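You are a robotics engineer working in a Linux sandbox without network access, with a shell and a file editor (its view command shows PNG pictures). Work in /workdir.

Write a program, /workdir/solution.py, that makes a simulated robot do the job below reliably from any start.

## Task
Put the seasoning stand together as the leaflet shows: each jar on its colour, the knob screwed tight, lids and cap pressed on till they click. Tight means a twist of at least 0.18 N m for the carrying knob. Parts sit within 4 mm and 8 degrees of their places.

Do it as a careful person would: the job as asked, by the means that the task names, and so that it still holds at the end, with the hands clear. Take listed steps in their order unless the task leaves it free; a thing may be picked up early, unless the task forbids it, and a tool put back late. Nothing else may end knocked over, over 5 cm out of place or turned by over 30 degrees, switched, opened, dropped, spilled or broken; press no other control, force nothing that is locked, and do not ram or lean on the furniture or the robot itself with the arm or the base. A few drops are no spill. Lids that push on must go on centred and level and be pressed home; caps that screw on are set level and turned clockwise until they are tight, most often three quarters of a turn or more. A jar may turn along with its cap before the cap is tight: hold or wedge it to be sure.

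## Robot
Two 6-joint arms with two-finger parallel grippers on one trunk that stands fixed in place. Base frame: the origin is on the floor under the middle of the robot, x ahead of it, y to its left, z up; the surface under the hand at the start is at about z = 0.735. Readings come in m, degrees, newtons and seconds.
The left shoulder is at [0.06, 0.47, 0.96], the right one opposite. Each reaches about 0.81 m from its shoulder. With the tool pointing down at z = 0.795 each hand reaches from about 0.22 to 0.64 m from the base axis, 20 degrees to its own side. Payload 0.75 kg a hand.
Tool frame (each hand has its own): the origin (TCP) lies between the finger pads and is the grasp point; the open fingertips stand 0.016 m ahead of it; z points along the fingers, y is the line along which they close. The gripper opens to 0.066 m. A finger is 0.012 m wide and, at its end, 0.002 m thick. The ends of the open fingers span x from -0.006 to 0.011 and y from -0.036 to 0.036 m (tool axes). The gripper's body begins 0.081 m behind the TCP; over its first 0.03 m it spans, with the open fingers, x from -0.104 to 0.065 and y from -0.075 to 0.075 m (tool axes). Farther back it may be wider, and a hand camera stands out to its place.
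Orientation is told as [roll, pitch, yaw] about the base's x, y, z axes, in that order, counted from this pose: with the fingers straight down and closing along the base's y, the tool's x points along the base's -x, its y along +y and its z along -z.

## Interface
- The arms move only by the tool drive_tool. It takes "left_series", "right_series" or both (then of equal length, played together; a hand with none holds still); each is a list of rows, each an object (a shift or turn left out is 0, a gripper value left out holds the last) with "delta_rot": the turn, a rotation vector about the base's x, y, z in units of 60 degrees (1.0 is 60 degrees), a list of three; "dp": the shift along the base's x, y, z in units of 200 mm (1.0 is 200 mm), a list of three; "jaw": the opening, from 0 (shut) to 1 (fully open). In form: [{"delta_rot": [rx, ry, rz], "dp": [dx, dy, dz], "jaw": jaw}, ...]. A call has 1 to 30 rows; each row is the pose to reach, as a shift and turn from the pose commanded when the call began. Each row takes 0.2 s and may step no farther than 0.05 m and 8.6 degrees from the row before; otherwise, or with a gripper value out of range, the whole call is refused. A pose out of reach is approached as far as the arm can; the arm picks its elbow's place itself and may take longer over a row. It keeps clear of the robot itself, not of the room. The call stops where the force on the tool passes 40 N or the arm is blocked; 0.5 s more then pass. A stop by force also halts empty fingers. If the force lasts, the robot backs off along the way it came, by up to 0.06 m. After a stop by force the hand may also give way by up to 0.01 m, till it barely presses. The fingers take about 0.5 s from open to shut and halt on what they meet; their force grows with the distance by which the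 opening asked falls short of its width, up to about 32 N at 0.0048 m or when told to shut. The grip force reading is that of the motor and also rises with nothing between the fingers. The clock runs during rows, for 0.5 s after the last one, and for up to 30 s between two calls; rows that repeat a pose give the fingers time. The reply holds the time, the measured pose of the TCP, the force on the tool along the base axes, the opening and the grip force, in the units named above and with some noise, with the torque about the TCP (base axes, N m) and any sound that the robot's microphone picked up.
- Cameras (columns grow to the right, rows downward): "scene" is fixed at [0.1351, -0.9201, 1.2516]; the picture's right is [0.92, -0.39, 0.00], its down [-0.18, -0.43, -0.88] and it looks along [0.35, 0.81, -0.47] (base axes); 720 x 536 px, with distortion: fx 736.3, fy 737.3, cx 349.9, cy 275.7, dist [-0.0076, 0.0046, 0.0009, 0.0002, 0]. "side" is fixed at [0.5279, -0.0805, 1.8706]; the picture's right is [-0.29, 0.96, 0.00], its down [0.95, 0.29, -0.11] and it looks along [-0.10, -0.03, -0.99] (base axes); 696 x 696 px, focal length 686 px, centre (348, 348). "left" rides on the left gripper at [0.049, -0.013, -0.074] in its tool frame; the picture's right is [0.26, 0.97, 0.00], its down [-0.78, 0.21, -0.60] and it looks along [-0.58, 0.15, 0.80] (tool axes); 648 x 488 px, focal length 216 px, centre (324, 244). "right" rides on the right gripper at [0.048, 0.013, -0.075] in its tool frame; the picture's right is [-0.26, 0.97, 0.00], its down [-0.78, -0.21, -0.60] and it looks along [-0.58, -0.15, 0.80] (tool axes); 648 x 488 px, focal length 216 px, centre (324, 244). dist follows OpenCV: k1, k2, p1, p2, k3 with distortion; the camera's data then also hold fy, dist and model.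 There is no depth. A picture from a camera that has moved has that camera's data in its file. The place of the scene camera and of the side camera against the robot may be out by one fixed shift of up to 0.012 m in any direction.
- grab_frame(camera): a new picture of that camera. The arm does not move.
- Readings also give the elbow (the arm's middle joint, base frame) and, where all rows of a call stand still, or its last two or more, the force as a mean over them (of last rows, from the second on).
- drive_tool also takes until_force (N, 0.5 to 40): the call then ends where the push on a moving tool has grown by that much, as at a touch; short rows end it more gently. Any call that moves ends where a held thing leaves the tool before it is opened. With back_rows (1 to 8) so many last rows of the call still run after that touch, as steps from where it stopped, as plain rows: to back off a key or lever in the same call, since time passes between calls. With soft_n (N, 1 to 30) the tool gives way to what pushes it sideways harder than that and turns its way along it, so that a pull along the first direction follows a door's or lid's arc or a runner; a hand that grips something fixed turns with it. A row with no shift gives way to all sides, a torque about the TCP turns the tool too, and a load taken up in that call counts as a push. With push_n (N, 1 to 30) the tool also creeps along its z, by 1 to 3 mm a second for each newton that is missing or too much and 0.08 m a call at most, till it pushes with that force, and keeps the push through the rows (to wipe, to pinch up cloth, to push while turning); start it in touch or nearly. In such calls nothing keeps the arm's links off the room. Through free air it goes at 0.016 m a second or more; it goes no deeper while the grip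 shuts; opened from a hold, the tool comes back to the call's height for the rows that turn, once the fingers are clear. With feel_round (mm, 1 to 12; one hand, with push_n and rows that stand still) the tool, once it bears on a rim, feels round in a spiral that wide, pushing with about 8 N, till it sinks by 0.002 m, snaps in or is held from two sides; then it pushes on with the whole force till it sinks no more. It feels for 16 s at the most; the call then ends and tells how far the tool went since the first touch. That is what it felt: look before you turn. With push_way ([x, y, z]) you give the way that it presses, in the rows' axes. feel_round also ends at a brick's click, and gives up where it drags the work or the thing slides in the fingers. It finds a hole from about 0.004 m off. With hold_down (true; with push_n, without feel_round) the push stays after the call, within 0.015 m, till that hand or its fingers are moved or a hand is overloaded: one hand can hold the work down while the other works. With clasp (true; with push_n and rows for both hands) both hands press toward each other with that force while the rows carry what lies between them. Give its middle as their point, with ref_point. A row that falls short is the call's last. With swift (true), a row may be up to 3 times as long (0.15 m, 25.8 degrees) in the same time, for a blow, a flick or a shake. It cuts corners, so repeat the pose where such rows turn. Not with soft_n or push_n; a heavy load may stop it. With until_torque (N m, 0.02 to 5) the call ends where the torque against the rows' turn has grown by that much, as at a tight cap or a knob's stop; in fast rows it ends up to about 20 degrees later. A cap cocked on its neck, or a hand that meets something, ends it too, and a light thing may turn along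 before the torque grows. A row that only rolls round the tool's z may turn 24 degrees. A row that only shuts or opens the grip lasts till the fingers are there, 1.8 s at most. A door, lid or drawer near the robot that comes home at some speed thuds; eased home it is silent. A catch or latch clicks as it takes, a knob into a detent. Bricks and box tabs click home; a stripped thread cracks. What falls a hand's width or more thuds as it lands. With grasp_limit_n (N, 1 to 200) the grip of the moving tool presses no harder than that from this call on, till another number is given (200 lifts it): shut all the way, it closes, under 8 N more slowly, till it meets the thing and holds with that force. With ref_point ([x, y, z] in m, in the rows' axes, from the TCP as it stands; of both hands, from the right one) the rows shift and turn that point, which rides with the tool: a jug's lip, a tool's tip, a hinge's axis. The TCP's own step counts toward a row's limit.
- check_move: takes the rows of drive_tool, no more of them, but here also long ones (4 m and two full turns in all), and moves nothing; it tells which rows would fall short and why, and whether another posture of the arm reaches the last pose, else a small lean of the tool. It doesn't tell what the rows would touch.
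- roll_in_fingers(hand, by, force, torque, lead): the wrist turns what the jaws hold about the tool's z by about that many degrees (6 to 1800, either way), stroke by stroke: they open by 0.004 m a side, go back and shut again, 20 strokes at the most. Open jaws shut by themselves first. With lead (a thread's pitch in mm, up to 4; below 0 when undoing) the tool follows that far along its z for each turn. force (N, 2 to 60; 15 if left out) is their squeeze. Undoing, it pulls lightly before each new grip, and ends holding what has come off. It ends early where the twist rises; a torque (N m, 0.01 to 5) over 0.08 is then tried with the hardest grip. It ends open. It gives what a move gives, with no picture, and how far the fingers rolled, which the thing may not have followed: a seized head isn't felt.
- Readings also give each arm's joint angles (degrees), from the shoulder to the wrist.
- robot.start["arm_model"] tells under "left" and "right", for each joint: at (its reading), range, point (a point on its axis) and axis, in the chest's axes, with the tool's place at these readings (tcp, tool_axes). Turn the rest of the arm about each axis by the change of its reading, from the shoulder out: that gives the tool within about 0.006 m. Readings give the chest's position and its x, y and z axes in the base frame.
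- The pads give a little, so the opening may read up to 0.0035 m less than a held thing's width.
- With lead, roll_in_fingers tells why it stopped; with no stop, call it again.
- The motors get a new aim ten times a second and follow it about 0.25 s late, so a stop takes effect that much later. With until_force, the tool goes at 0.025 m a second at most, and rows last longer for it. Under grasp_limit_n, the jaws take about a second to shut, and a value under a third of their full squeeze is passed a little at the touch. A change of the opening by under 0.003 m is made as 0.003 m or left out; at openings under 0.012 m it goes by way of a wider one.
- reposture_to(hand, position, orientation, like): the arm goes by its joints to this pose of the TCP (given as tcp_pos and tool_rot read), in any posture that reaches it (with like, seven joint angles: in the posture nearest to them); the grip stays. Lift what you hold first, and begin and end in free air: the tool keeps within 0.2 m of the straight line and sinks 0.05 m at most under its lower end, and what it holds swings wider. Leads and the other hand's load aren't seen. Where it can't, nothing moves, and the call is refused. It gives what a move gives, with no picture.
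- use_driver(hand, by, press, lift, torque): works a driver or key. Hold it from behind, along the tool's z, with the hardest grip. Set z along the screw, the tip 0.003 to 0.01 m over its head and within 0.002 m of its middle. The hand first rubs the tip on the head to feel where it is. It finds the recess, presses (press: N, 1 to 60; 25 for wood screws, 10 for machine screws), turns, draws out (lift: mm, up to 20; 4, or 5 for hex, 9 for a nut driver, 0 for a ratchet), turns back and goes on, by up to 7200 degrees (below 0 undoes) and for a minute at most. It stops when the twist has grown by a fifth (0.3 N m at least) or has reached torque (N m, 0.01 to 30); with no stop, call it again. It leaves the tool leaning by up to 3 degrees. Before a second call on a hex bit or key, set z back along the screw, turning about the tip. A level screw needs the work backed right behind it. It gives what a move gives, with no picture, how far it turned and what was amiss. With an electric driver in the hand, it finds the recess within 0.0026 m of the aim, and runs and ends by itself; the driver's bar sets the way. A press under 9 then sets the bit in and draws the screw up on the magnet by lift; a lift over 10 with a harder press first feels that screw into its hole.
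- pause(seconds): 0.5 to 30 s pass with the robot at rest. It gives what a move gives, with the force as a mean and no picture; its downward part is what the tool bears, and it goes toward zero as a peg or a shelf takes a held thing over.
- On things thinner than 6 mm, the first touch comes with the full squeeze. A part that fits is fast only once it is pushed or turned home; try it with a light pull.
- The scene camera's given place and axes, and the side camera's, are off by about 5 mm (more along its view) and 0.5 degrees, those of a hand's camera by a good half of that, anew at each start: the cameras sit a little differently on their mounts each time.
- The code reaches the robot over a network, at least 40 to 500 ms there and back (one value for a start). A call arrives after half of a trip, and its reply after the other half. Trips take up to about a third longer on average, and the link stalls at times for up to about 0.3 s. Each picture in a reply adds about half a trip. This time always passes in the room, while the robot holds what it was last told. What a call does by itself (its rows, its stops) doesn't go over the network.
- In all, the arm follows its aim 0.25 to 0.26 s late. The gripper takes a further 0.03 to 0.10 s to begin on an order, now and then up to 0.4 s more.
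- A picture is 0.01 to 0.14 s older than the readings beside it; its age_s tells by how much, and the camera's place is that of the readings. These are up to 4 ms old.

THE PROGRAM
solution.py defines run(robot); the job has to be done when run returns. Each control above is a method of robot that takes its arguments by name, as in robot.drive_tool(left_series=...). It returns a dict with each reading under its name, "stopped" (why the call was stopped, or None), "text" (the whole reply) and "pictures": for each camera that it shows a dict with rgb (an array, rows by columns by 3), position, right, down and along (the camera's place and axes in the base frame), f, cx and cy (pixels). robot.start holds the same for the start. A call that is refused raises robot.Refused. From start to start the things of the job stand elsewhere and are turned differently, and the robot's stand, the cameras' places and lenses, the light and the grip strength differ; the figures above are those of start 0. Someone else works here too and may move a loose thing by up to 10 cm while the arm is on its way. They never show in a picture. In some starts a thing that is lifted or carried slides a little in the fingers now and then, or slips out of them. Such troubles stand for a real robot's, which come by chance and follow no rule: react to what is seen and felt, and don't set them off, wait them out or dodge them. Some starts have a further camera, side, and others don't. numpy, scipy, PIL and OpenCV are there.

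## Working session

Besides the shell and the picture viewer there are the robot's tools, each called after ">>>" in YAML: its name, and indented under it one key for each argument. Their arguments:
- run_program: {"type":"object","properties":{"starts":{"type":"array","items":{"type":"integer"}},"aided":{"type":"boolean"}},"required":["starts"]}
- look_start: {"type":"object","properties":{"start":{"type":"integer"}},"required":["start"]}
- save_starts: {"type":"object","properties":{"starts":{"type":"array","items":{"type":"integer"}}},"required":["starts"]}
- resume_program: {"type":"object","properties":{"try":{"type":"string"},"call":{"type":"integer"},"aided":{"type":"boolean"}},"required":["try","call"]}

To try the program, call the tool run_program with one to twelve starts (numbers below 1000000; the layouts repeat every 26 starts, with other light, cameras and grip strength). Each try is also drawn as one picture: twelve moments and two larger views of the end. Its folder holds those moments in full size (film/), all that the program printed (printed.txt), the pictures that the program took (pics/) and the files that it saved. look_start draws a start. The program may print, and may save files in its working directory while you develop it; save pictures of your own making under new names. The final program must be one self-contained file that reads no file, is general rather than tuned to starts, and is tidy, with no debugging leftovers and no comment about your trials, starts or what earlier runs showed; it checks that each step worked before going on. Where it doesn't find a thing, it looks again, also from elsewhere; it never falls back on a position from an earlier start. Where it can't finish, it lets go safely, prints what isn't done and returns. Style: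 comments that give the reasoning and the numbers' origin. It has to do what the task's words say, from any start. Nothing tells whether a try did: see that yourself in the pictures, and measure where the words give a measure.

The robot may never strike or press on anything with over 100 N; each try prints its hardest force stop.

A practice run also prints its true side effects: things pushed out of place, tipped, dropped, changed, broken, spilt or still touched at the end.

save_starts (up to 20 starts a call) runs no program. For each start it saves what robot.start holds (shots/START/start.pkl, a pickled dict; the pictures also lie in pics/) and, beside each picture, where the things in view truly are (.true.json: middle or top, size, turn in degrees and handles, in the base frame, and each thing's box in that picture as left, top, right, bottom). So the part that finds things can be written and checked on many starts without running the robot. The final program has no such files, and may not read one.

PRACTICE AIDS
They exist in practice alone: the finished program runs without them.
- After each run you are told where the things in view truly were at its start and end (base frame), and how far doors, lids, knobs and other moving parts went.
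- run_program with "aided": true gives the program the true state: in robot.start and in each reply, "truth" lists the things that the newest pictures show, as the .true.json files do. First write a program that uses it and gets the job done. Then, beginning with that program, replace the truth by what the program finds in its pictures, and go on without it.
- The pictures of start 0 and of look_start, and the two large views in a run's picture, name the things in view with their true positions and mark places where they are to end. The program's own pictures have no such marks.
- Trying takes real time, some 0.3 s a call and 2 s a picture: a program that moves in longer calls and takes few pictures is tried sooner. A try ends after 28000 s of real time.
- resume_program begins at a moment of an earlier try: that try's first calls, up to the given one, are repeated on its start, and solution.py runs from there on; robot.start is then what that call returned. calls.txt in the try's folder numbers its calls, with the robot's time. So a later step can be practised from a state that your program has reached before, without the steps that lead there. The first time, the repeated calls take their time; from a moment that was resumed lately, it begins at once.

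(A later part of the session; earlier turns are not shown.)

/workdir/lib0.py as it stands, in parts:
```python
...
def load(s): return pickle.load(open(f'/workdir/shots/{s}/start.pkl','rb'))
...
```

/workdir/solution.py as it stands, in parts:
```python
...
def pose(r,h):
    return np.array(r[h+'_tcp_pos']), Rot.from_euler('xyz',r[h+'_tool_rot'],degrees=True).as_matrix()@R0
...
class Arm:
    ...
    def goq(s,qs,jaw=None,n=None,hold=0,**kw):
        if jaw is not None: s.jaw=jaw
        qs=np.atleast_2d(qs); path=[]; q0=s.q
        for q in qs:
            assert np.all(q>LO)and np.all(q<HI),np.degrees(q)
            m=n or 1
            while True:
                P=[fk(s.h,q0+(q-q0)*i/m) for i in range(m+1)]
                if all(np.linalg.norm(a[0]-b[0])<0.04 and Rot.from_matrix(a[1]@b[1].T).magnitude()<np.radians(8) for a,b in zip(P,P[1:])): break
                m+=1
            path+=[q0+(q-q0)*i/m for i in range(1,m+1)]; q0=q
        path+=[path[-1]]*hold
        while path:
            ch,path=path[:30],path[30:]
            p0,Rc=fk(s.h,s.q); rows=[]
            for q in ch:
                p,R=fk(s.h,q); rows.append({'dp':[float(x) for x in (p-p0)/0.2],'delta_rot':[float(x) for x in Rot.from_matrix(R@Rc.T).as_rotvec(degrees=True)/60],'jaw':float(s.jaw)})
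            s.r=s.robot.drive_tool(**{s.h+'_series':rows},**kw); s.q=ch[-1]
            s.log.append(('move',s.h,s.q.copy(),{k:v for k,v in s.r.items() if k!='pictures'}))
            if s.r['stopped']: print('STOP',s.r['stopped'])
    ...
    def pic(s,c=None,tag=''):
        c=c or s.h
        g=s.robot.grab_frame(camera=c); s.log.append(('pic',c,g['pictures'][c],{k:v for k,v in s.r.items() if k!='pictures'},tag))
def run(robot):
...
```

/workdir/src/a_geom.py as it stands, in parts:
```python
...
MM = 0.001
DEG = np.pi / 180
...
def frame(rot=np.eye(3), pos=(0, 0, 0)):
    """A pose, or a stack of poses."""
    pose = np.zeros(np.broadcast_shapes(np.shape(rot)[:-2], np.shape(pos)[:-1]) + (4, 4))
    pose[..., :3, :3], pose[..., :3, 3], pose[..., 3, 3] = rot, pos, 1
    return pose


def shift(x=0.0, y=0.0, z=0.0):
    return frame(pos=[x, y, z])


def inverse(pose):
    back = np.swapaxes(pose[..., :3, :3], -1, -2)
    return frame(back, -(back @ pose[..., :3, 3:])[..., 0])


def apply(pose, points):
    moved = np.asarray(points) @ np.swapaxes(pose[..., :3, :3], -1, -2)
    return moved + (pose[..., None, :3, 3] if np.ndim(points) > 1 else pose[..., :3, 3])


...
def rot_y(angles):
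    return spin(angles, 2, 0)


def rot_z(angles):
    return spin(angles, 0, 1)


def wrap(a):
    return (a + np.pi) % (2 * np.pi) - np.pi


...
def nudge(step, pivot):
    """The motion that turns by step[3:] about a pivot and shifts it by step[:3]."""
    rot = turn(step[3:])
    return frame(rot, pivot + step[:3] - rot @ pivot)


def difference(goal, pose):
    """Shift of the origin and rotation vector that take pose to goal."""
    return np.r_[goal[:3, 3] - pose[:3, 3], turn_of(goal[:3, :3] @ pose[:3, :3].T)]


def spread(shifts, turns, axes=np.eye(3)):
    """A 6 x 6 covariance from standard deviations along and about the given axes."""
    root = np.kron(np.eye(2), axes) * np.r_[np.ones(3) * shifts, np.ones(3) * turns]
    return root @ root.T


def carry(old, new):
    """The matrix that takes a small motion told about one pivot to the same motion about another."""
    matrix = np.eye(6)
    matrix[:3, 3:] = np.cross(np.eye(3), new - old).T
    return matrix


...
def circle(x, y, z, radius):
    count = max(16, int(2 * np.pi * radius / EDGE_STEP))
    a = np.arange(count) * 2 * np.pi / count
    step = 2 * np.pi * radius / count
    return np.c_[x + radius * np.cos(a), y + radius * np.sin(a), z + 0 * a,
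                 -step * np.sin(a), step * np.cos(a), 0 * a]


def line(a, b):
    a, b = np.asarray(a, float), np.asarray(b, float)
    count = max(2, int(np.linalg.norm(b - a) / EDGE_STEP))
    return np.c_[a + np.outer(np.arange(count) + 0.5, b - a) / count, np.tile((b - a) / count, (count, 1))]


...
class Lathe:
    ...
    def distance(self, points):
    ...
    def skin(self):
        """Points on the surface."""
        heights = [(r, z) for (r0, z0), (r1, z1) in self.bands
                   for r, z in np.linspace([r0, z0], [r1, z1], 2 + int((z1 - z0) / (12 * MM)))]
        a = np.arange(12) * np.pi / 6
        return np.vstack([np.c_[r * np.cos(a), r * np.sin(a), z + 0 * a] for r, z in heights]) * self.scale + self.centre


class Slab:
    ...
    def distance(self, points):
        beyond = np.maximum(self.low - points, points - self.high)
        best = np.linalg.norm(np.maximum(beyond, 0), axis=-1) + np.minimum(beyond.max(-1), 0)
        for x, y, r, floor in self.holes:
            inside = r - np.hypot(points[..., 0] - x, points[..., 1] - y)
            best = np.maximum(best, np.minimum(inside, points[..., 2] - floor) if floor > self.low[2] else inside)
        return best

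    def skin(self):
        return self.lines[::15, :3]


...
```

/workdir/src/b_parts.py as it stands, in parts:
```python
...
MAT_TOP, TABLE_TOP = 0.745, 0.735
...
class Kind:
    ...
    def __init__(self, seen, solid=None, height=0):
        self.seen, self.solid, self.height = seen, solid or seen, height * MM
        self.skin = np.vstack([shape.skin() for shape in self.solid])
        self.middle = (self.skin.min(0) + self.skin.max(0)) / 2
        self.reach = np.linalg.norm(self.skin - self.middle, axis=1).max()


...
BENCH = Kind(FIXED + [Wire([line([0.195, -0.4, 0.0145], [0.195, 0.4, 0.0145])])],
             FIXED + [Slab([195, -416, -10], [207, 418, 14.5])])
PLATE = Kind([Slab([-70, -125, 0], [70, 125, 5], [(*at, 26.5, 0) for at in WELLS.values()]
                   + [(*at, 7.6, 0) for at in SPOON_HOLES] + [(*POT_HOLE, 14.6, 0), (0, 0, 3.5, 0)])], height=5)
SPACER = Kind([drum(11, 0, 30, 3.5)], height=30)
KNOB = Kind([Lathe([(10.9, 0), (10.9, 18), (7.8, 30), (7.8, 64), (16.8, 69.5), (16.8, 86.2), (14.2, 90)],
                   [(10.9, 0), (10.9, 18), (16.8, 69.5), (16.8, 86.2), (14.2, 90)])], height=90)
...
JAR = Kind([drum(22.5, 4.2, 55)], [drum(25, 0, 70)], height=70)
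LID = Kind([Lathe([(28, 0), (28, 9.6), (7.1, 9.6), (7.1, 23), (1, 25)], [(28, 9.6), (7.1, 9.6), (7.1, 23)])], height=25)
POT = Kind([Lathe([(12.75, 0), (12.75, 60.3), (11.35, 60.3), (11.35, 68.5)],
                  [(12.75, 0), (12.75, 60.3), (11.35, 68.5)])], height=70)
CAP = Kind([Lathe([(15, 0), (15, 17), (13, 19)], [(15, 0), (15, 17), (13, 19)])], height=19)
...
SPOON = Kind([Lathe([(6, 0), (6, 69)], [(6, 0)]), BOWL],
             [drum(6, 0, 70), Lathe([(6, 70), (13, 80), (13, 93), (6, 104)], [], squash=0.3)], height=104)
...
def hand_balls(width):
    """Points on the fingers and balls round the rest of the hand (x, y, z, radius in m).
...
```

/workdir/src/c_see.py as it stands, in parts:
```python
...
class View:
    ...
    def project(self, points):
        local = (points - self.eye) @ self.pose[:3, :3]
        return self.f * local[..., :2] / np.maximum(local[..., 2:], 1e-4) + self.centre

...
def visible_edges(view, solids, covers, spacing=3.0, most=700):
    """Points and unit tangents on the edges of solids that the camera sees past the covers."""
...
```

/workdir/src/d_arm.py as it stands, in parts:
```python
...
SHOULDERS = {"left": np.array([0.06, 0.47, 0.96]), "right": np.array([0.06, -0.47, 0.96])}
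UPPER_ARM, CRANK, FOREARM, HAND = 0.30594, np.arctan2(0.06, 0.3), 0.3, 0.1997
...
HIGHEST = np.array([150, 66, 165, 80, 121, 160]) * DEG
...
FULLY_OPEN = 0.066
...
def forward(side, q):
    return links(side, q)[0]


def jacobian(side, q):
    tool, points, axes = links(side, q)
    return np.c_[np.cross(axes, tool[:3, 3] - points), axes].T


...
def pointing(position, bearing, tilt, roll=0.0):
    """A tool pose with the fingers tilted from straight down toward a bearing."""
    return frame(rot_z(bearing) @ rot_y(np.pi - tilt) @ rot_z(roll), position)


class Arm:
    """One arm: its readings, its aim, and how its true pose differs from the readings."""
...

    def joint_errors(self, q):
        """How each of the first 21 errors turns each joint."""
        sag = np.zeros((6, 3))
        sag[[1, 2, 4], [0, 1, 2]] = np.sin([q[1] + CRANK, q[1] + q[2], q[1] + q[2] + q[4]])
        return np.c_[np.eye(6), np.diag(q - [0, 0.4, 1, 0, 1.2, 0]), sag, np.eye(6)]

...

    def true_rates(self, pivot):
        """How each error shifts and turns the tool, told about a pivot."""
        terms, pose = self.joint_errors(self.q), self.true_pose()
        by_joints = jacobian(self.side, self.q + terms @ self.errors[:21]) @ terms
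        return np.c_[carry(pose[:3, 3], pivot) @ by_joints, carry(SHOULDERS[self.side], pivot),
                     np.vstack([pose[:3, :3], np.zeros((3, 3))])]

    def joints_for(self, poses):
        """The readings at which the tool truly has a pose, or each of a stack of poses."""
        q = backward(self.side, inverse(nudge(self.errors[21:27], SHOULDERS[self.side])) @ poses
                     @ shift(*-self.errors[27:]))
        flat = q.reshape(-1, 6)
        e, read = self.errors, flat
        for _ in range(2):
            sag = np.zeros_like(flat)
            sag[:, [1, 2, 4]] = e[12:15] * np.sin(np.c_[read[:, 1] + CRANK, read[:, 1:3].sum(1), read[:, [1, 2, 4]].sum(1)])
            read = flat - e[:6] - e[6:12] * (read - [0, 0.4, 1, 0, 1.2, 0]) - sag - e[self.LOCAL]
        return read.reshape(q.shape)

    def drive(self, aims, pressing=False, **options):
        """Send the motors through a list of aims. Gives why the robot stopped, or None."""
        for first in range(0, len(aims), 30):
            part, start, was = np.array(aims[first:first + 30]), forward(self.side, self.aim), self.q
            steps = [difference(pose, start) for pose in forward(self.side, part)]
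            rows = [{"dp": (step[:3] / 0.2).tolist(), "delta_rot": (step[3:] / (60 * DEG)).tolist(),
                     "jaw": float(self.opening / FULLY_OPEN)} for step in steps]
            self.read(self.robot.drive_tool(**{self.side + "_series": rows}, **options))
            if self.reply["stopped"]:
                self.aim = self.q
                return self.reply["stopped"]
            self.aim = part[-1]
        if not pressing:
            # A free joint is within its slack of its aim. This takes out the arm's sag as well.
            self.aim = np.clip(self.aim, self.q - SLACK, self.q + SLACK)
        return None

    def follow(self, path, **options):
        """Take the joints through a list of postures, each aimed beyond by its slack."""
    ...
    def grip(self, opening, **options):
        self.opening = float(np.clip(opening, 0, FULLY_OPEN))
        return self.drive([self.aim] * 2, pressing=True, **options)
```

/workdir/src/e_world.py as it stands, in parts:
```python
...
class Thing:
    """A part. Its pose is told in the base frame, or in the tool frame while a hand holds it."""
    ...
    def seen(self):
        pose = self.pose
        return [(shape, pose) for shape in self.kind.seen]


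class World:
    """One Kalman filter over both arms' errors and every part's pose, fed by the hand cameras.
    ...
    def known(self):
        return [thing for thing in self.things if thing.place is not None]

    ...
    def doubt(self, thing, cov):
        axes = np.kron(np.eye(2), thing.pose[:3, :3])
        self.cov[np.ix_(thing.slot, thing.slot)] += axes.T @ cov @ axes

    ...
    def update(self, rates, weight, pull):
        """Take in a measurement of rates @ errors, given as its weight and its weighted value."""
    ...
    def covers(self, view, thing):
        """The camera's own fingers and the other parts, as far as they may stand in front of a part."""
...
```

View /workdir/v/a.png

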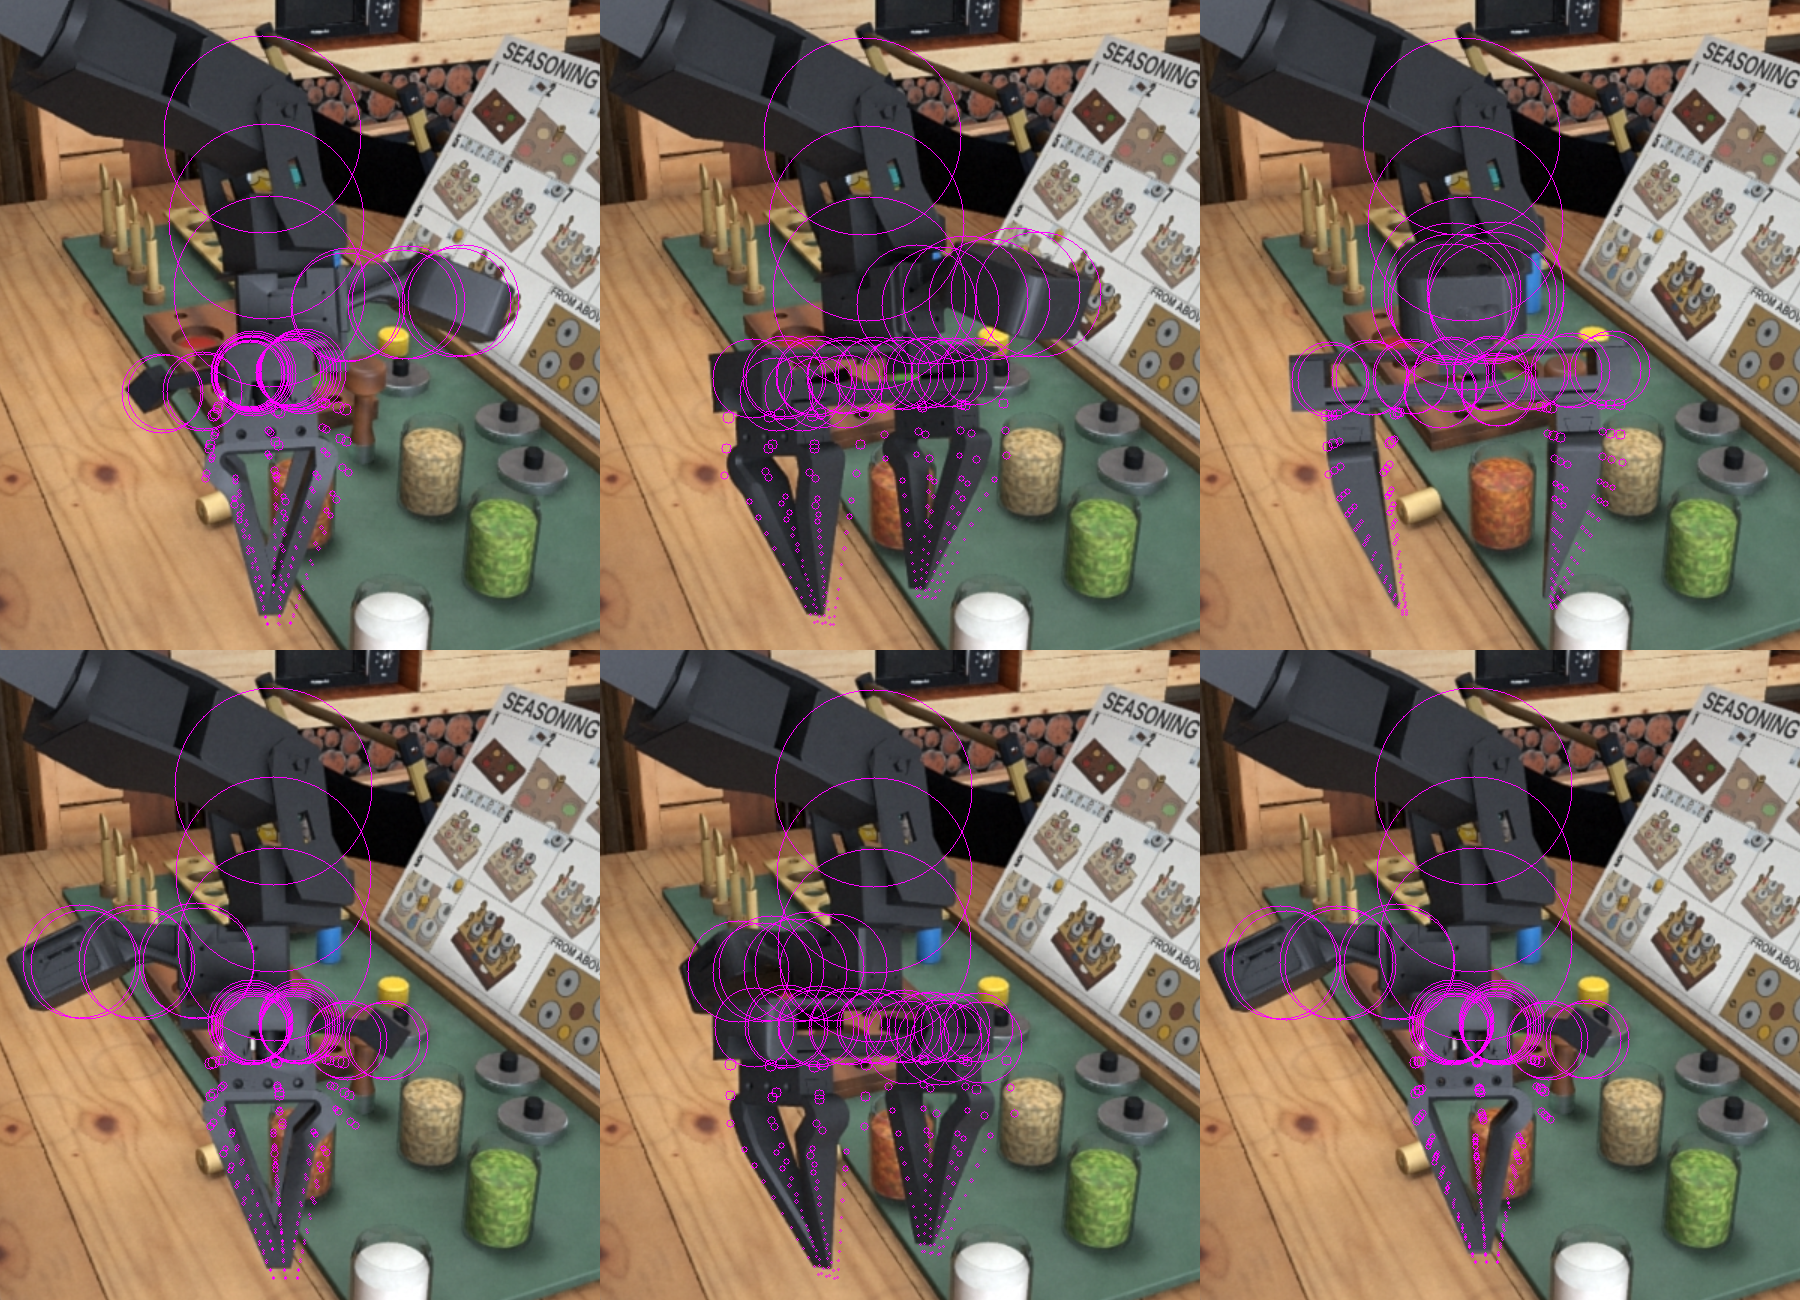

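```bash
cd /workdir && cat > src/f_plan.py <<'EOF'


# ---------------------------------------------------------------- keeping clear and choosing grips

FAR = 30 * MM  # clearances are told up to this
GRIP_POINT = np.array([3, 0, 9]) * MM  # in the tool frame: the middle of the flat ends of the fingers


def distance_to(kind, pose, points):
    """How far points are from a part."""
    local, found = apply(inverse(pose), points), np.full(len(points), 1.0)
    for shape, (low, high) in zip(kind.solid, kind.boxes):
        near = np.flatnonzero(((local > low - 2 * FAR) & (local < high + 2 * FAR)).all(1))
        if len(near):
            found[near] = np.minimum(found[near], shape.distance(local[near]))
    return found


def clearance(world, poses, balls, skip=()):
    """For each of a stack of poses, how far the balls that ride with it stay from the table and the parts."""
    points = apply(poses, balls[:, :3])
    flat = points.reshape(-1, 3)
    found = flat[:, 2] - TABLE_TOP
    low, high = flat.min(0) - 2 * FAR, flat.max(0) + 2 * FAR
    for thing in world.known():
        middle = thing.middle
        if thing not in skip and np.linalg.norm(middle - middle.clip(low, high)) < thing.kind.reach:
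            found = np.minimum(found, distance_to(thing.kind, thing.pose, flat))
    return np.minimum((found.reshape(points.shape[:-1]) - balls[:, 3]).min(-1), FAR)


def load_balls(thing, place):
    points = apply(place, thing.kind.skin)
    return np.c_[points, np.zeros(len(points))]


def timed(side, corners, pace=30 * MM):
    """Rows along straight stretches between postures, starting and ending gently."""
    fine = np.vstack([np.linspace(a, b, 25)[:-1] for a, b in zip(corners, corners[1:])] + [corners[-1]])
    poses = forward(side, fine)
    turns = Rotation.from_matrix(poses[1:, :3, :3] @ np.swapaxes(poses[:-1, :3, :3], 1, 2)).magnitude()
    # A row may turn by 8.6 degrees; 6.5 leaves room for the lead that friction takes.
    steps = np.maximum(np.linalg.norm(np.diff(poses[:, :3, 3], axis=0), axis=1) / pace, turns / (6.5 * DEG))
    run = np.r_[0, np.cumsum(steps + 1e-9)]
    count = int(np.ceil(run[-1] + 1.2))
    speeds = np.minimum(np.minimum(np.arange(count), np.arange(count)[::-1]) * 0.6 + 0.4, 1)
    marks = np.cumsum(speeds) / speeds.sum() * run[-1]
    return np.array([np.interp(marks, run, joint) for joint in fine.T]).T


def raised(arm, q, height):
    """A posture swung up about the shoulder till the tool is at that height; it never runs out of reach."""
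    q = q.copy()
    for _ in range(3):
        position = arm.true_pose(q)[:3, 3]
        swung = max(height - position[2], 0) / np.linalg.norm((position - SHOULDERS[arm.side])[:2])
        q[1] -= swung
        q[4] = min(q[4] + swung * np.cos(q[3]), HIGHEST[4])
    return q


def route(world, arm, goal):
    """The corners of the lowest way to a posture that keeps the hand and its load clear of everything."""
    balls = hand_balls(max(arm.width, arm.opening))
    if arm.held:
        balls = np.vstack([balls, load_balls(arm.held, arm.held.place)])
    ends = arm.true_pose(np.array([arm.q, goal]))
    tight, options = clearance(world, ends, balls, [arm.held]), []
    for rise in (None, 15, 40, 70, 100, 140, 180):
        corners = [arm.q, goal] if rise is None else [
            arm.q, *(raised(arm, q, ends[:, 2, 3].min() + rise * MM) for q in (arm.q, goal)), goal]
        poses = arm.true_pose(timed(arm.side, corners, 12 * MM))
        # The arm trails its aim by up to 15 mm on the way; near the ends it is slow and may come nearer.
        wanted = np.minimum(20 * MM, (tight + 0.25 * np.linalg.norm(poses[:, None, :3, 3] - ends[:, :3, 3], axis=2)).min(1))
        short = (wanted - clearance(world, poses, balls, [arm.held])).max()
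        if short < 1.5 * MM:
            return corners
        options.append((short, rise or 0, corners))
    return min(options, key=lambda option: option[:2])[2]


def travel(world, arm, pose):
    """Go to a true pose through free air."""
    return arm.follow(timed(arm.side, route(world, arm, arm.joints_for(pose))))


def glide(arm, pose, pace=8 * MM, **options):
    """Go to a true pose in a straight line."""
    start = arm.true_pose()
    step = difference(pose, start)
    count = int(max(np.linalg.norm(step[:3]) / pace, np.linalg.norm(step[3:]) / (4 * DEG))) + 1
    poses = np.array([nudge(step * k / count, start[:3, 3]) @ start for k in range(1, count + 1)])
    return arm.follow(arm.joints_for(poses), **options)


def miss_at(arm, pose, point):
    """How a point of the tool frame, and the tool's axes, are off from where a true pose would have them."""
    now = arm.true_pose()
    return np.r_[apply(pose, point) - apply(now, point), difference(pose, now)[3:]]


def settle(arm, pose, point=GRIP_POINT, within=(1 * MM, 1 * MM, 1.5 * MM), tries=8):
    """Creep up on a pose till a point of the tool frame is within so much (x, y, z) of its place."""
    for _ in range(tries):
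        miss = miss_at(arm, pose, point)
        scale = np.r_[np.ones(3) * within, [1.2 * DEG] * 3]
        if np.abs(miss / scale).max() < 1:
            return True
        now = arm.true_pose()
        rates = carry(now[:3, 3], apply(now, point)) @ jacobian(arm.side, arm.q) / scale[:, None]
        # Every joint that is moved lands about 0.15 degrees off, so move as few as will do.
        best = None
        for chosen in JOINT_SETS:
            step = np.zeros(6)
            step[chosen] = np.linalg.lstsq(rates[:, chosen], miss / scale, rcond=None)[0]
            left = ((miss / scale - rates @ step) ** 2).sum() + ((rates[:, chosen] * 0.12 * DEG) ** 2).sum()
            if best is None or left < best[0]:
                best = left, step
        arm.follow([arm.q + best[1]])
    return False


JOINT_SETS = [[j for j in range(6) if bits >> j & 1] for bits in range(1, 64)]
EOF
python - <<'EOF'
s=open('/workdir/src/b_parts.py').read()
s=s.replace('''        self.middle = (self.skin.min(0)''','''        self.boxes = [(shape.skin().min(0), shape.skin().max(0)) for shape in self.solid]
        self.middle = (self.skin.min(0)''')
open('/workdir/src/b_parts.py','w').write(s)
s=open('/workdir/src/a_geom.py').read()
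s=s.replace('''        return self.lines[::15, :3]''','''        return np.vstack([self.lines[::12, :3], self.low, self.high])''')
open('/workdir/src/a_geom.py','w').write(s)
s=open('/workdir/src/d_arm.py').read()
i=s.index('    def joint_errors'); j=s.index('    def true_rates')
s=s[:i]+'''    @staticmethod
    def joint_terms(q):
        """How each of the first 21 errors turns each joint."""
        terms, joints = np.zeros(q.shape + (21,)), np.arange(6)
        terms[..., joints, joints] = terms[..., joints, joints + 15] = 1
        terms[..., joints, joints + 6] = q - [0, 0.4, 1, 0, 1.2, 0]
        terms[..., [1, 2, 4], [12, 13, 14]] = np.sin(np.cumsum(q[..., [1, 2, 4]], -1) + [CRANK, 0, 0])
        return terms

    def true_pose(self, q=None):
        q = self.q if q is None else q
        return (nudge(self.errors[21:27], SHOULDERS[self.side])
                @ forward(self.side, q + self.joint_terms(q) @ self.errors[:21]) @ shift(*self.errors[27:]))

'''+s[j:]
s=s.replace('self.joint_errors(self.q)','self.joint_terms(self.q)')
i=s.index('        flat = q.reshape'); j=s.index('    def drive')
s=s[:i]+'''        read = q
        for _ in range(3):
            read = q - self.joint_terms(read) @ self.errors[:21]
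        return read

'''+s[j:]
open('/workdir/src/d_arm.py','w').write(s)
EOF
cat > zdev.py <<'EOF'


# ================= development harness =================
import pickle,time,os,traceback
np.set_printoptions(linewidth=200,suppress=True,precision=1)
SC=np.r_[[MM]*3,[DEG]*3]
class Rec:
    def __init__(s,robot): s.r=robot; s.start=robot.start; s.Refused=robot.Refused; s.n=0; s.log=[]; s.truth=robot.start.get('truth'); s.t0=time.time()
    def __getattr__(s,k):
        if k.startswith('__'): raise AttributeError(k)
        def call(**kw):
            out=getattr(s.r,k)(**kw); s.n+=1
            if out.get('truth'): s.truth=out['truth']
            s.log.append((s.n,k,kw,{a:b for a,b in out.items() if a!='pictures'}))
            if out.get('stopped'): print('   [%d] STOP'%s.n,out['stopped'])
            for l in out.get('text','').split('\n'):
                if k!='grab_frame' and not any(l.startswith(p) for p in ('t:','left_','right_','chest','left joints','right joints','stopped')) and l.strip(): print('   [%d] >'%s.n,l[:300])
            return out
        return call
def overlay(W,view,things,k=1.5):
    im=cv2.resize(view.rgb[...,::-1],None,fx=k,fy=k,interpolation=cv2.INTER_CUBIC)
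    for t,col in zip(things,[(255,255,0),(255,0,255),(0,255,255),(0,0,255),(0,255,0)]*9):
        P,T=visible_edges(view,t.seen(),W.covers(view,t),spacing=5)
        for u in (view.project(P)+0.5)*k-0.5: cv2.circle(im,(int(u[0]*16),int(u[1]*16)),13,col,-1,cv2.LINE_AA,4)
    return im
def snap(W,view,tag=''):
    im=overlay(W,view,list(view.fits)); cv2.putText(im,'%d %s '%(W.robot.n,tag)+' '.join('%s %.2f'%(t.name,f.share) for t,f in view.fits.items()),(5,22),0,0.7,(255,255,255),2)
    cv2.imwrite('s%04d.jpg'%W.robot.n,im[:560],[1,88])
def save(W,name):
    r=W.robot
    for o in [W]+W.arms: o.robot=None
    pickle.dump((r.n,{k:getattr(W,k) for k in ('cov',)},[{k:(v.name if isinstance(v,Thing) else v) for k,v in a.__dict__.items()} for a in W.arms],[{k:(v.side if isinstance(v,Arm) else v.name if isinstance(v,Thing) else v) for k,v in t.__dict__.items() if k!='kind'} for t in W.things]),open(name+'.state','wb'))
    for o in [W]+W.arms: o.robot=r
    print('== saved',name,'at call',r.n)
KINDS=dict(bench=BENCH,plate=PLATE,spacer=SPACER,knob=KNOB,sugar=JAR,chilli=JAR,pickle=JAR,peanut=JAR,lid=LID,pot=POT,cap=CAP,spoon=SPOON)
def restore(robot,path):
    n,w,arms,things=pickle.load(open(path,'rb')); W=World.__new__(World); W.__dict__.update(w); W.robot=robot; robot.n=n; W.rng=np.random.default_rng(0); W.arms=[]; W.things=[]
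    for d in arms: a=Arm.__new__(Arm); a.__dict__.update(d); a.robot=robot; W.arms.append(a)
    W.left,W.right=W.arms
    for d in things: t=Thing.__new__(Thing); t.__dict__.update(d); t.kind=KINDS[t.name.split()[0]]; t.holder=t.holder and getattr(W,t.holder); W.things.append(t)
    W.bench=W.things[0]
    for a in W.arms: a.held=a.held and named(W,a.held)
    return W
def named(W,n): return next(t for t in W.things if t.name==n)
def from_truth(W,T):
    pl=next(t for t in T if 'plate' in t['name'])['centre']
    W.put(W.bench,shift(pl[0]-0.1129,pl[1]-0.2847,MAT_TOP),spread([2*MM,2*MM,0],[0,0,0.3*DEG])); cnt={}
    for t in sorted(T,key=lambda t:-t['centre'][1]):
        n=next(k for k in KINDS if k in t['name']); kind=KINDS[n]
        if n in('lid','spoon'): cnt[n]=cnt.get(n,0)+1; n+=' %d'%cnt[n]
        th=W.add(n,kind); c=np.array(t['centre'])
        W.put(th,shift(c[0],c[1],t['foot_top_z'][0]) if t['tilt']<5 else frame(rot_z((t['yaw']+90)*DEG)@rot_y(t['tilt']*DEG),c)@shift(0,0,-kind.height/2),spread([2*MM,2*MM,0.4*MM],[0.3*DEG,0.3*DEG,0.3*DEG if kind is PLATE else 0]))
def tell(W,n):
    for t in W.robot.truth:
        if n in t['name']: print('    truth',t['name'],np.array(t['centre'])/MM,'tilt',t['tilt'],'yaw',t['yaw'])
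def run(robot):
    R=Rec(robot)
    try: main(R)
    except Exception: print(traceback.format_exc())
    pickle.dump(R.log,open('log.pkl','wb')); print('calls',R.n,'real',round(time.time()-R.t0),'cpu',round(time.process_time()))
EOF
cat > mk.sh <<'EOF'
#!/bin/bash
cd /workdir; cat src/[a-y]_*.py zdev.py "$@" > solution.py; python -m py_compile solution.py && wc -l solution.py
EOF
chmod +x mk.sh
cat > mont.py <<'EOF'
import sys,glob,cv2,numpy as np
d=sorted(glob.glob('/workdir/runs/'+sys.argv[1]+'*'))[-1]; fs=sorted(glob.glob(d+'/s*.jpg'))
sel=eval(sys.argv[2]) if len(sys.argv)>2 else None
if isinstance(sel,slice): fs=fs[sel]
elif isinstance(sel,tuple): fs=[f for f in fs if sel[0]<=int(f[-8:-4])<=sel[1]]
elif sel: fs=[f for f in fs if int(f[-8:-4]) in sel]
n=int(sys.argv[3]) if len(sys.argv)>3 else 3
ims=[cv2.imread(f) for f in fs]; print(len(ims)); ims+=[0*ims[0]]*(-len(ims)%n)
M=np.vstack([np.hstack(ims[i:i+n]) for i in range(0,len(ims),n)]); k=min(1,1800/M.shape[1],1800/M.shape[0])
cv2.imwrite('/workdir/v/a.png',cv2.resize(M,None,fx=k,fy=k,interpolation=cv2.INTER_AREA))
EOF
cat > x1.py <<'EOF'
def look(W,a,*th,tag=''):
    v=W.look(a,*th); snap(W,v,tag); return v
def inhand(t):
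    p=t.place; ax=p[:3,2]; return 'foot %s axis %s'%(p[:3,3]/MM,np.arcsin(ax)/DEG)
def grip_pose(part,h,bearing,tilt,roll=0):
    T=pointing(apply(part,[0,0,h]),bearing,tilt,roll); return T@shift(*-GRIP_POINT)
def bearing(a,p): d=p-SHOULDERS[a.side]; return np.arctan2(d[1],d[0])
def take(W,a,t,h,tilt,width,b=None):
    G=lambda: grip_pose(t.pose,h,bearing(a,t.middle) if b is None else b,tilt)
    a.opening=min(FULLY_OPEN,width+20*MM)
    travel(W,a,G()@shift(0,0,-0.07)); look(W,a,t,tag='far')
    glide(a,G()@shift(0,0,-0.03)); look(W,a,t,tag='near'); print('est',t.name,t.middle/MM); tell(W,t.name.split()[0])
    n=W.robot.n; settle(a,G()@shift(0,0,-0.025),within=1.5*MM); glide(a,G()); print(' after glide',miss_at(a,G(),GRIP_POINT)/SC); ok=settle(a,G(),within=1.2*MM); print(' settled',ok,W.robot.n-n,miss_at(a,G(),GRIP_POINT)/SC)
    look(W,a,t,tag='at')
    a.grip(0); print(' width',a.width,a.reply[a.side+'_gripper_force'],'moved',miss_at(a,G(),GRIP_POINT)/SC)
    W.put(t,t.pose,spread(1.5*MM,2*DEG),a); a.held=t; print(' ',inhand(t)); look(W,a,t,tag='shut'); print(' ',inhand(t))
    glide(a,shift(0,0,0.04)@a.true_pose()); W.doubt(t,spread(1*MM,2*DEG)); look(W,a,t,tag='lifted'); print(' ',inhand(t),a.width)
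def over(W,a,t,goal,b=None):
    T=goal@inverse(t.place); d=T[:3,0]; want=(bearing(a,goal[:3,3]) if b is None else b)
    return nudge(np.r_[0,0,0,0,0,wrap(want+np.pi-np.arctan2(d[1],d[0]))],goal[:3,3])@T
def rel(W,t):
    p=inverse(W.bench.pose)@t.pose; return 'foot %s tilt %s'%(p[:3,3]/MM,np.arcsin(p[:2,2])/DEG)
def main(R):
    try: print(len(open('/workdir/V.pkl','rb').read()),os.getcwd())
    except Exception as e: print(e)
    W=World(R); from_truth(W,R.truth); a=W.right
    travel(W,W.left,pointing([0.3,0.45,1.0],0,0))
    for p,b in (([0.42,-0.12,0.96],40),([0.40,-0.25,0.93],10)): travel(W,a,pointing(p,b*DEG,5*DEG)); look(W,a)
    t=named(W,'spacer'); take(W,a,t,22*MM,12*DEG,22*MM)
    B=lambda z:W.bench.pose@shift(0,0,z*MM)
    travel(W,a,over(W,a,t,B(85))); look(W,a,t); print(rel(W,t),inhand(t))
    for z in (75,70):
        n=R.n; ok=settle(a,over(W,a,t,B(z)),t.place[:3,3],(0.6*MM,0.6*MM,1.5*MM)); print(ok,R.n-n,rel(W,t)); look(W,a,t); print('  ->',rel(W,t),inhand(t))
    save(W,'above')
    for z in (66,63,60,55,45,35,25):
        glide(a,over(W,a,t,B(z)),pressing=True); print(z,rel(W,t),a.force); W.doubt(t,spread(0.5*MM,1*DEG)); look(W,a,t); print('  ->',rel(W,t),inhand(t)); tell(W,'spacer')
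        if t.pose[2,3]>MAT_TOP+(z+8)*MM: break
    a.grip(0.04); glide(a,a.true_pose()@shift(0,0,-0.06)); look(W,a); tell(W,'spacer')
EOF
./mk.sh x1.py
```

```text
1013 solution.py
```

>>> run_program:
  starts: [1,8]
  aided: true

```text
start 1: the program ran to its end; ended at 59 s after 57 calls; force stops 1, the hardest at 51 N; side effects: none; picture: runs/008_start1/film.png
truly, at the start (base frame, m): bamboo spacer middle [0.362, -0.197, 0.75], turned -116.0 degrees; bamboo guard plate middle [0.595, 0.229, 0.763], turned -90.0 degrees; chilli jar middle [0.364, -0.262, 0.77], turned 75.0 degrees; sugar jar middle [0.443, -0.444, 0.78], turned -144.0 degrees; peanut jar middle [0.528, -0.311, 0.78], turned -90.0 degrees; pickle jar middle [0.543, -0.403, 0.78], turned -154.0 degrees; bamboo spoon middle [0.445, 0.319, 0.796], turned -90.0 degrees; bamboo spoon middle [0.445, 0.259, 0.796], turned -90.0 degrees; bamboo spoon middle [0.445, 0.199, 0.796], turned -90.0 degrees; bamboo spoon middle [0.445, 0.139, 0.796], turned -90.0 degrees; toothpick pot middle [0.66, 0.057, 0.78], turned -99.0 degrees; carrying knob middle [0.51, -0.231, 0.79], turned -90.0 degrees; jar lid middle [0.643, -0.126, 0.757], turned 10.0 degrees; jar lid middle [0.624, -0.234, 0.757], turned -157.0 degrees; jar lid middle [0.625, -0.311, 0.757], turned -90.0 degrees; jar lid middle [0.634, -0.454, 0.757], turned -115.0 degrees
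truly, at the end (base frame, m): bamboo spacer middle [0.482, -0.057, 0.78], turned -125.0 degrees; bamboo guard plate middle [0.595, 0.229, 0.763], turned -90.0 degrees; chilli jar middle [0.357, -0.268, 0.77], turned 75.0 degrees; sugar jar middle [0.443, -0.444, 0.78], turned -145.0 degrees; peanut jar middle [0.528, -0.311, 0.78], turned -90.0 degrees; pickle jar middle [0.543, -0.403, 0.78], turned -154.0 degrees; bamboo spoon middle [0.445, 0.319, 0.796], turned -90.0 degrees; bamboo spoon middle [0.445, 0.259, 0.796], turned -90.0 degrees; bamboo spoon middle [0.445, 0.199, 0.796], turned -90.0 degrees; bamboo spoon middle [0.445, 0.139, 0.796], turned -90.0 degrees; toothpick pot middle [0.66, 0.057, 0.78], turned -99.0 degrees; carrying knob middle [0.51, -0.231, 0.79], turned -90.0 degrees; jar lid middle [0.643, -0.126, 0.757], turned 10.0 degrees; jar lid middle [0.624, -0.234, 0.757], turned -157.0 degrees; jar lid middle [0.625, -0.311, 0.757], turned -90.0 degrees; jar lid middle [0.634, -0.454, 0.757], turned -115.0 degrees
he hardest at 51 N
   [34] > stops so far: 1, the hardest at 51 N
   [35] > stops so far: 1, the hardest at 51 N
   [36] > stops so far: 1, the hardest at 51 N
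False 8 foot [-1.5 -1.1 72. ] tilt [0.7 1.8]
  -> foot [-1.4  0.  72.2] tilt [0.5 1.7] foot [ 9.5 -0.  30.7] axis [-11.7   0.9 -78.2]
   [38] > stops so far: 1, the hardest at 51 N
   [39] > stops so far: 1, the hardest at 51 N
True 2 foot [ 0.5  0.2 68.9] tilt [-0.8  0.6]
  -> foot [-0.3  0.5 69.1] tilt [-0.6  0.6] foot [ 9.5 -0.  30.7] axis [-11.8   0.9 -78.2]
== saved above at call 40
   [41] > stops so far: 1, the hardest at 51 N
66 foot [-0.9 -0.5 65.1] tilt [ 0.1 -0.1] [3.  2.9 2.1]
  -> foot [-1.5 -0.5 64.8] tilt [0.2 0.3] foot [ 9.6 -0.1 30.9] axis [-12.1   1.1 -77.9]
    truth bamboo spacer [481. -56. 823.] tilt 1 yaw -113.0
   [43] > stops so far: 1, the hardest at 51 N
63 foot [ 0.2  0.3 61.9] tilt [-0.2 -0.3] [2.5 3.7 1. ]
  -> foot [-0.4  0.4 61.8] tilt [-0.2 -0.3] foot [ 9.6 -0.1 30.8] axis [-12.    1.  -77.9]
    truth bamboo spacer [482. -55. 820.] tilt 1 yaw -113.0
   [45] > stops so far: 1, the hardest at 51 N
60 foot [ 0.1  0.3 61.5] tilt [-0.2 -0.5] [-1.3  0.2  1.1]
  -> foot [-0.6  0.4 61.4] tilt [-0.2 -0.3] foot [ 9.5 -0.1 31.1] axis [-12.1   1.1 -77.9]
    truth bamboo spacer [482. -55. 820.] tilt 1 yaw -113.0
   [47] > stops so far: 1, the hardest at 51 N
55 foot [ 0.7  0.4 59.3] tilt [-0.3 -0.4] [1.1 1.9 3.1]
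  -> foot [ 0.2  0.4 59.2] tilt [ 0.1 -0.5] foot [ 9.5 -0.1 31.2] axis [-12.2   0.8 -77.8]
    truth bamboo spacer [483. -55. 818.] tilt 1 yaw -113.0
   [49] > stops so far: 1, the hardest at 51 N
45 foot [-0.3 -0.5 45.4] tilt [-0.3 -0.3] [ 1.9 -0.3  2.7]
  -> foot [-0.8 -0.1 43.8] tilt [ 0.6 -0.3] foot [ 9.3 -0.2 32.6] axis [-12.8   0.2 -77.2]
    truth bamboo spacer [481. -56. 804.] tilt 1 yaw -113.0
   [51] > stops so far: 1, the hardest at 51 N
35 foot [-0.2 -0.4 35.5] tilt [-0.3 -0.4] [2.  0.7 2.3]
  -> foot [-0.3  0.1 34.5] tilt [-0. -0.] foot [ 9.1 -0.3 34. ] axis [-13.2   0.3 -76.8]
    truth bamboo spacer [481. -56. 795.] tilt 1 yaw -113.0
   [53] > stops so far: 1, the hardest at 51 N
25 foot [ 0.5  0.4 28.4] tilt [-0.5 -0.5] [1.  2.6 2.4]
  -> foot [ 0.1  0.5 27.5] tilt [-0.2 -0.4] foot [ 8.9 -0.3 34.4] axis [-13.5   0.1 -76.5]
    truth bamboo spacer [481. -56. 789.] tilt 2 yaw -113.0
   [55] > stops so far: 1, the hardest at 51 N
   [56] > stops so far: 1, the hardest at 51 N
    truth bamboo spacer [482. -57. 780.] tilt 0 yaw -125.0
calls 57 real 78 cpu 3

start 8: the program ran to its end; ended at 42 s after 48 calls; force stops 0; side effects: none; picture: runs/008_start8/film.png
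truly, at the start (base frame, m): bamboo spacer middle [0.448, -0.234, 0.76], turned -4.0 degrees; bamboo guard plate middle [0.595, 0.229, 0.763], turned -90.0 degrees; chilli jar middle [0.44, -0.311, 0.78], turned -90.0 degrees; sugar jar middle [0.425, -0.444, 0.78], turned 5.0 degrees; peanut jar middle [0.326, -0.224, 0.76], turned -96.0 degrees; pickle jar middle [0.523, -0.341, 0.78], turned -163.0 degrees; bamboo spoon middle [0.445, 0.319, 0.796], turned -90.0 degrees; bamboo spoon middle [0.445, 0.259, 0.796], turned -90.0 degrees; bamboo spoon middle [0.445, 0.199, 0.796], turned -90.0 degrees; bamboo spoon middle [0.445, 0.139, 0.796], turned -90.0 degrees; toothpick pot middle [0.643, 0.025, 0.78], turned -2.0 degrees; carrying knob middle [0.51, -0.231, 0.79], turned -90.0 degrees; jar lid middle [0.625, -0.131, 0.757], turned -90.0 degrees; jar lid middle [0.625, -0.221, 0.757], turned -90.0 degrees; jar lid middle [0.621, -0.334, 0.757], turned -3.0 degrees; jar lid middle [0.587, -0.448, 0.757], turned -81.0 degrees
truly, at the end (base frame, m): bamboo spacer middle [0.464, -0.27, 0.76], turned -5.0 degrees; bamboo guard plate middle [0.595, 0.229, 0.763], turned -90.0 degrees; chilli jar middle [0.44, -0.311, 0.78], turned -90.0 degrees; sugar jar middle [0.425, -0.444, 0.78], turned 5.0 degrees; peanut jar middle [0.326, -0.224, 0.76], turned -96.0 degrees; pickle jar middle [0.523, -0.341, 0.78], turned -163.0 degrees; bamboo spoon middle [0.445, 0.319, 0.796], turned -90.0 degrees; bamboo spoon middle [0.445, 0.259, 0.796], turned -90.0 degrees; bamboo spoon middle [0.445, 0.199, 0.796], turned -90.0 degrees; bamboo spoon middle [0.445, 0.139, 0.796], turned -90.0 degrees; toothpick pot middle [0.643, 0.025, 0.78], turned -2.0 degrees; carrying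 knob middle [0.51, -0.231, 0.79], turned -90.0 degrees; jar lid middle [0.625, -0.131, 0.757], turned -90.0 degrees; jar lid middle [0.625, -0.221, 0.757], turned -90.0 degrees; jar lid middle [0.621, -0.334, 0.757], turned -3.0 degrees; jar lid middle [0.587, -0.448, 0.757], turned -81.0 degrees
784 /workdir/runs/008_start8
est spacer [ 447.  -234.3  759.8]
    truth bamboo spacer [ 463. -268.  760.] tilt 0 yaw -5.0
 after glide [ 1.3 -3.9 -0.5 -0.6  0.2 -0.6]
 settled True 5 [-0.5 -1.  -1.1  0.3  0.3  0.6]
 width 0.0 25.9 moved [-1.2  4.1  0.3  0.9 -0.   0.9]
  foot [ 6.3  4.5 30.4] axis [-11.5  -0.8 -78.5]
  foot [ 6.3  4.5 30.4] axis [-11.5  -0.8 -78.5]
  foot [ 6.3  4.5 30.4] axis [-11.5  -0.8 -78.5] 0.0
foot [-0.9 -1.8 76.6] tilt [0.5 0.4] foot [ 6.3  4.5 30.4] axis [-11.5  -0.8 -78.5]
True 4 foot [ 0.  -0.4 74.8] tilt [0.4 0.3]
  -> foot [-0.4 -0.9 74.6] tilt [0.5 0.4] foot [ 6.3  4.5 30.4] axis [-11.5  -0.8 -78.5]
True 4 foot [ 0.  -0.  68.6] tilt [ 0.  -0.1]
  -> foot [-0.1 -0.6 68.4] tilt [0. 0.] foot [ 6.3  4.5 30.4] axis [-11.5  -0.8 -78.5]
== saved above at call 31
66 foot [ 2.1  0.5 69.2] tilt [-0.4 -0.3] [1.4 0.5 2.4]
  -> foot [ 2.   0.2 69.1] tilt [-0.4 -0.3] foot [ 6.3  4.5 30.4] axis [-11.5  -0.8 -78.5]
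    truth bamboo spacer [ 464. -270.  760.] tilt 0 yaw -5.0
63 foot [ 0.8 -0.7 64.7] tilt [-0.1 -0.1] [1.5 1.6 2.7]
  -> foot [ 0.2 -1.1 63.9] tilt [-0. -0.] foot [ 6.3  4.5 30.4] axis [-11.5  -0.8 -78.5]
    truth bamboo spacer [ 464. -270.  760.] tilt 0 yaw -5.0
60 foot [ 1.2  0.5 62.2] tilt [-0.3 -0.3] [-2.4 -2.5  1.5]
  -> foot [ 0.8  0.3 61.9] tilt [-0.2 -0.3] foot [ 6.3  4.5 30.4] axis [-11.5  -0.8 -78.5]
    truth bamboo spacer [ 464. -270.  760.] tilt 0 yaw -5.0
55 foot [ 2.6  0.3 59. ] tilt [-0.6 -0.3] [1.9 0.7 2.4]
  -> foot [ 2.3 -0.1 58.9] tilt [-0.6 -0.2] foot [ 6.3  4.5 30.4] axis [-11.5  -0.8 -78.5]
    truth bamboo spacer [ 464. -270.  760.] tilt 0 yaw -5.0
45 foot [ 1.2 -0.6 47.6] tilt [-0.3 -0.1] [0.7 0.4 4.3]
  -> foot [ 0.8 -0.9 47.6] tilt [-0.2 -0. ] foot [ 6.3  4.5 30.4] axis [-11.5  -0.8 -78.5]
    truth bamboo spacer [ 464. -270.  760.] tilt 0 yaw -5.0
35 foot [ 4.1 -1.5 41.7] tilt [-0.7 -0.5] [2.3 0.  6.2]
  -> foot [ 3.7 -2.  41.7] tilt [-0.6 -0.4] foot [ 6.3  4.5 30.4] axis [-11.5  -0.8 -78.5]
    truth bamboo spacer [ 464. -270.  760.] tilt 0 yaw -5.0
25 foot [ 8.2 -2.2 35.7] tilt [-1.1 -0.8] [ 1.  -1.1  7. ]
  -> foot [ 7.8 -2.6 35.2] tilt [-1.1 -0.7] foot [ 6.3  4.5 30.4] axis [-11.5  -0.8 -78.5]
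    truth bamboo spacer [ 464. -270.  760.] tilt 0 yaw -5.0
    truth bamboo spacer [ 464. -270.  760.] tilt 0 yaw -5.0
calls 48 real 54 cpu 3
```

```bash
cd /workdir && grep -v "stops so far" runs/008_start1/printed.txt | head -20; sed -i "s/'right joints','stopped')/'right joints','stopped','stops so far')/" zdev.py; python mont.py 008_start1 "slice(2,14)"
```

```text
784 /workdir/runs/008_start1
est spacer [ 362.  -197.3  749.5]
    truth bamboo spacer [ 362. -197.  750.] tilt 0 yaw -116.0
 after glide [-4.7 -4.6 -6.2 -0.9  1.  -0.4]
 settled False 12 [-1.2 -1.2 -4.1 -0.   0.4  0.1]
   [23] STOP stopped in row 1 (right hand): the force on the tool passed its limit at 51 N (the readings are from after the stop); the commanded pose is now the measured one
 width 0.0195 28.3 moved [-6.2  4.9 -3.8 -0.2  0.1  1.8]
  foot [ 9.8  7.7 33.9] axis [-11.7   0.1 -78.3]
  foot [ 9.8  7.7 33.9] axis [-11.7   0.1 -78.3]
  foot [ 9.4  0.  30.5] axis [-11.5   0.8 -78.4] 0.0195
foot [-1.5  3.5 75.2] tilt [0.8 0.6] foot [ 9.4 -0.  30.7] axis [-11.7   0.9 -78.3]
False 8 foot [-1.5 -1.1 72. ] tilt [0.7 1.8]
  -> foot [-1.4  0.  72.2] tilt [0.5 1.7] foot [ 9.5 -0.  30.7] axis [-11.7   0.9 -78.2]
True 2 foot [ 0.5  0.2 68.9] tilt [-0.8  0.6]
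  -> foot [-0.3  0.5 69.1] tilt [-0.6  0.6] foot [ 9.5 -0.  30.7] axis [-11.8   0.9 -78.2]
== saved above at call 40
66 foot [-0.9 -0.5 65.1] tilt [ 0.1 -0.1] [3.  2.9 2.1]
  -> foot [-1.5 -0.5 64.8] tilt [0.2 0.3] foot [ 9.6 -0.1 30.9] axis [-12.1   1.1 -77.9]
    truth bamboo spacer [481. -56. 823.] tilt 1 yaw -113.0
63 foot [ 0.2  0.3 61.9] tilt [-0.2 -0.3] [2.5 3.7 1. ]
12
```

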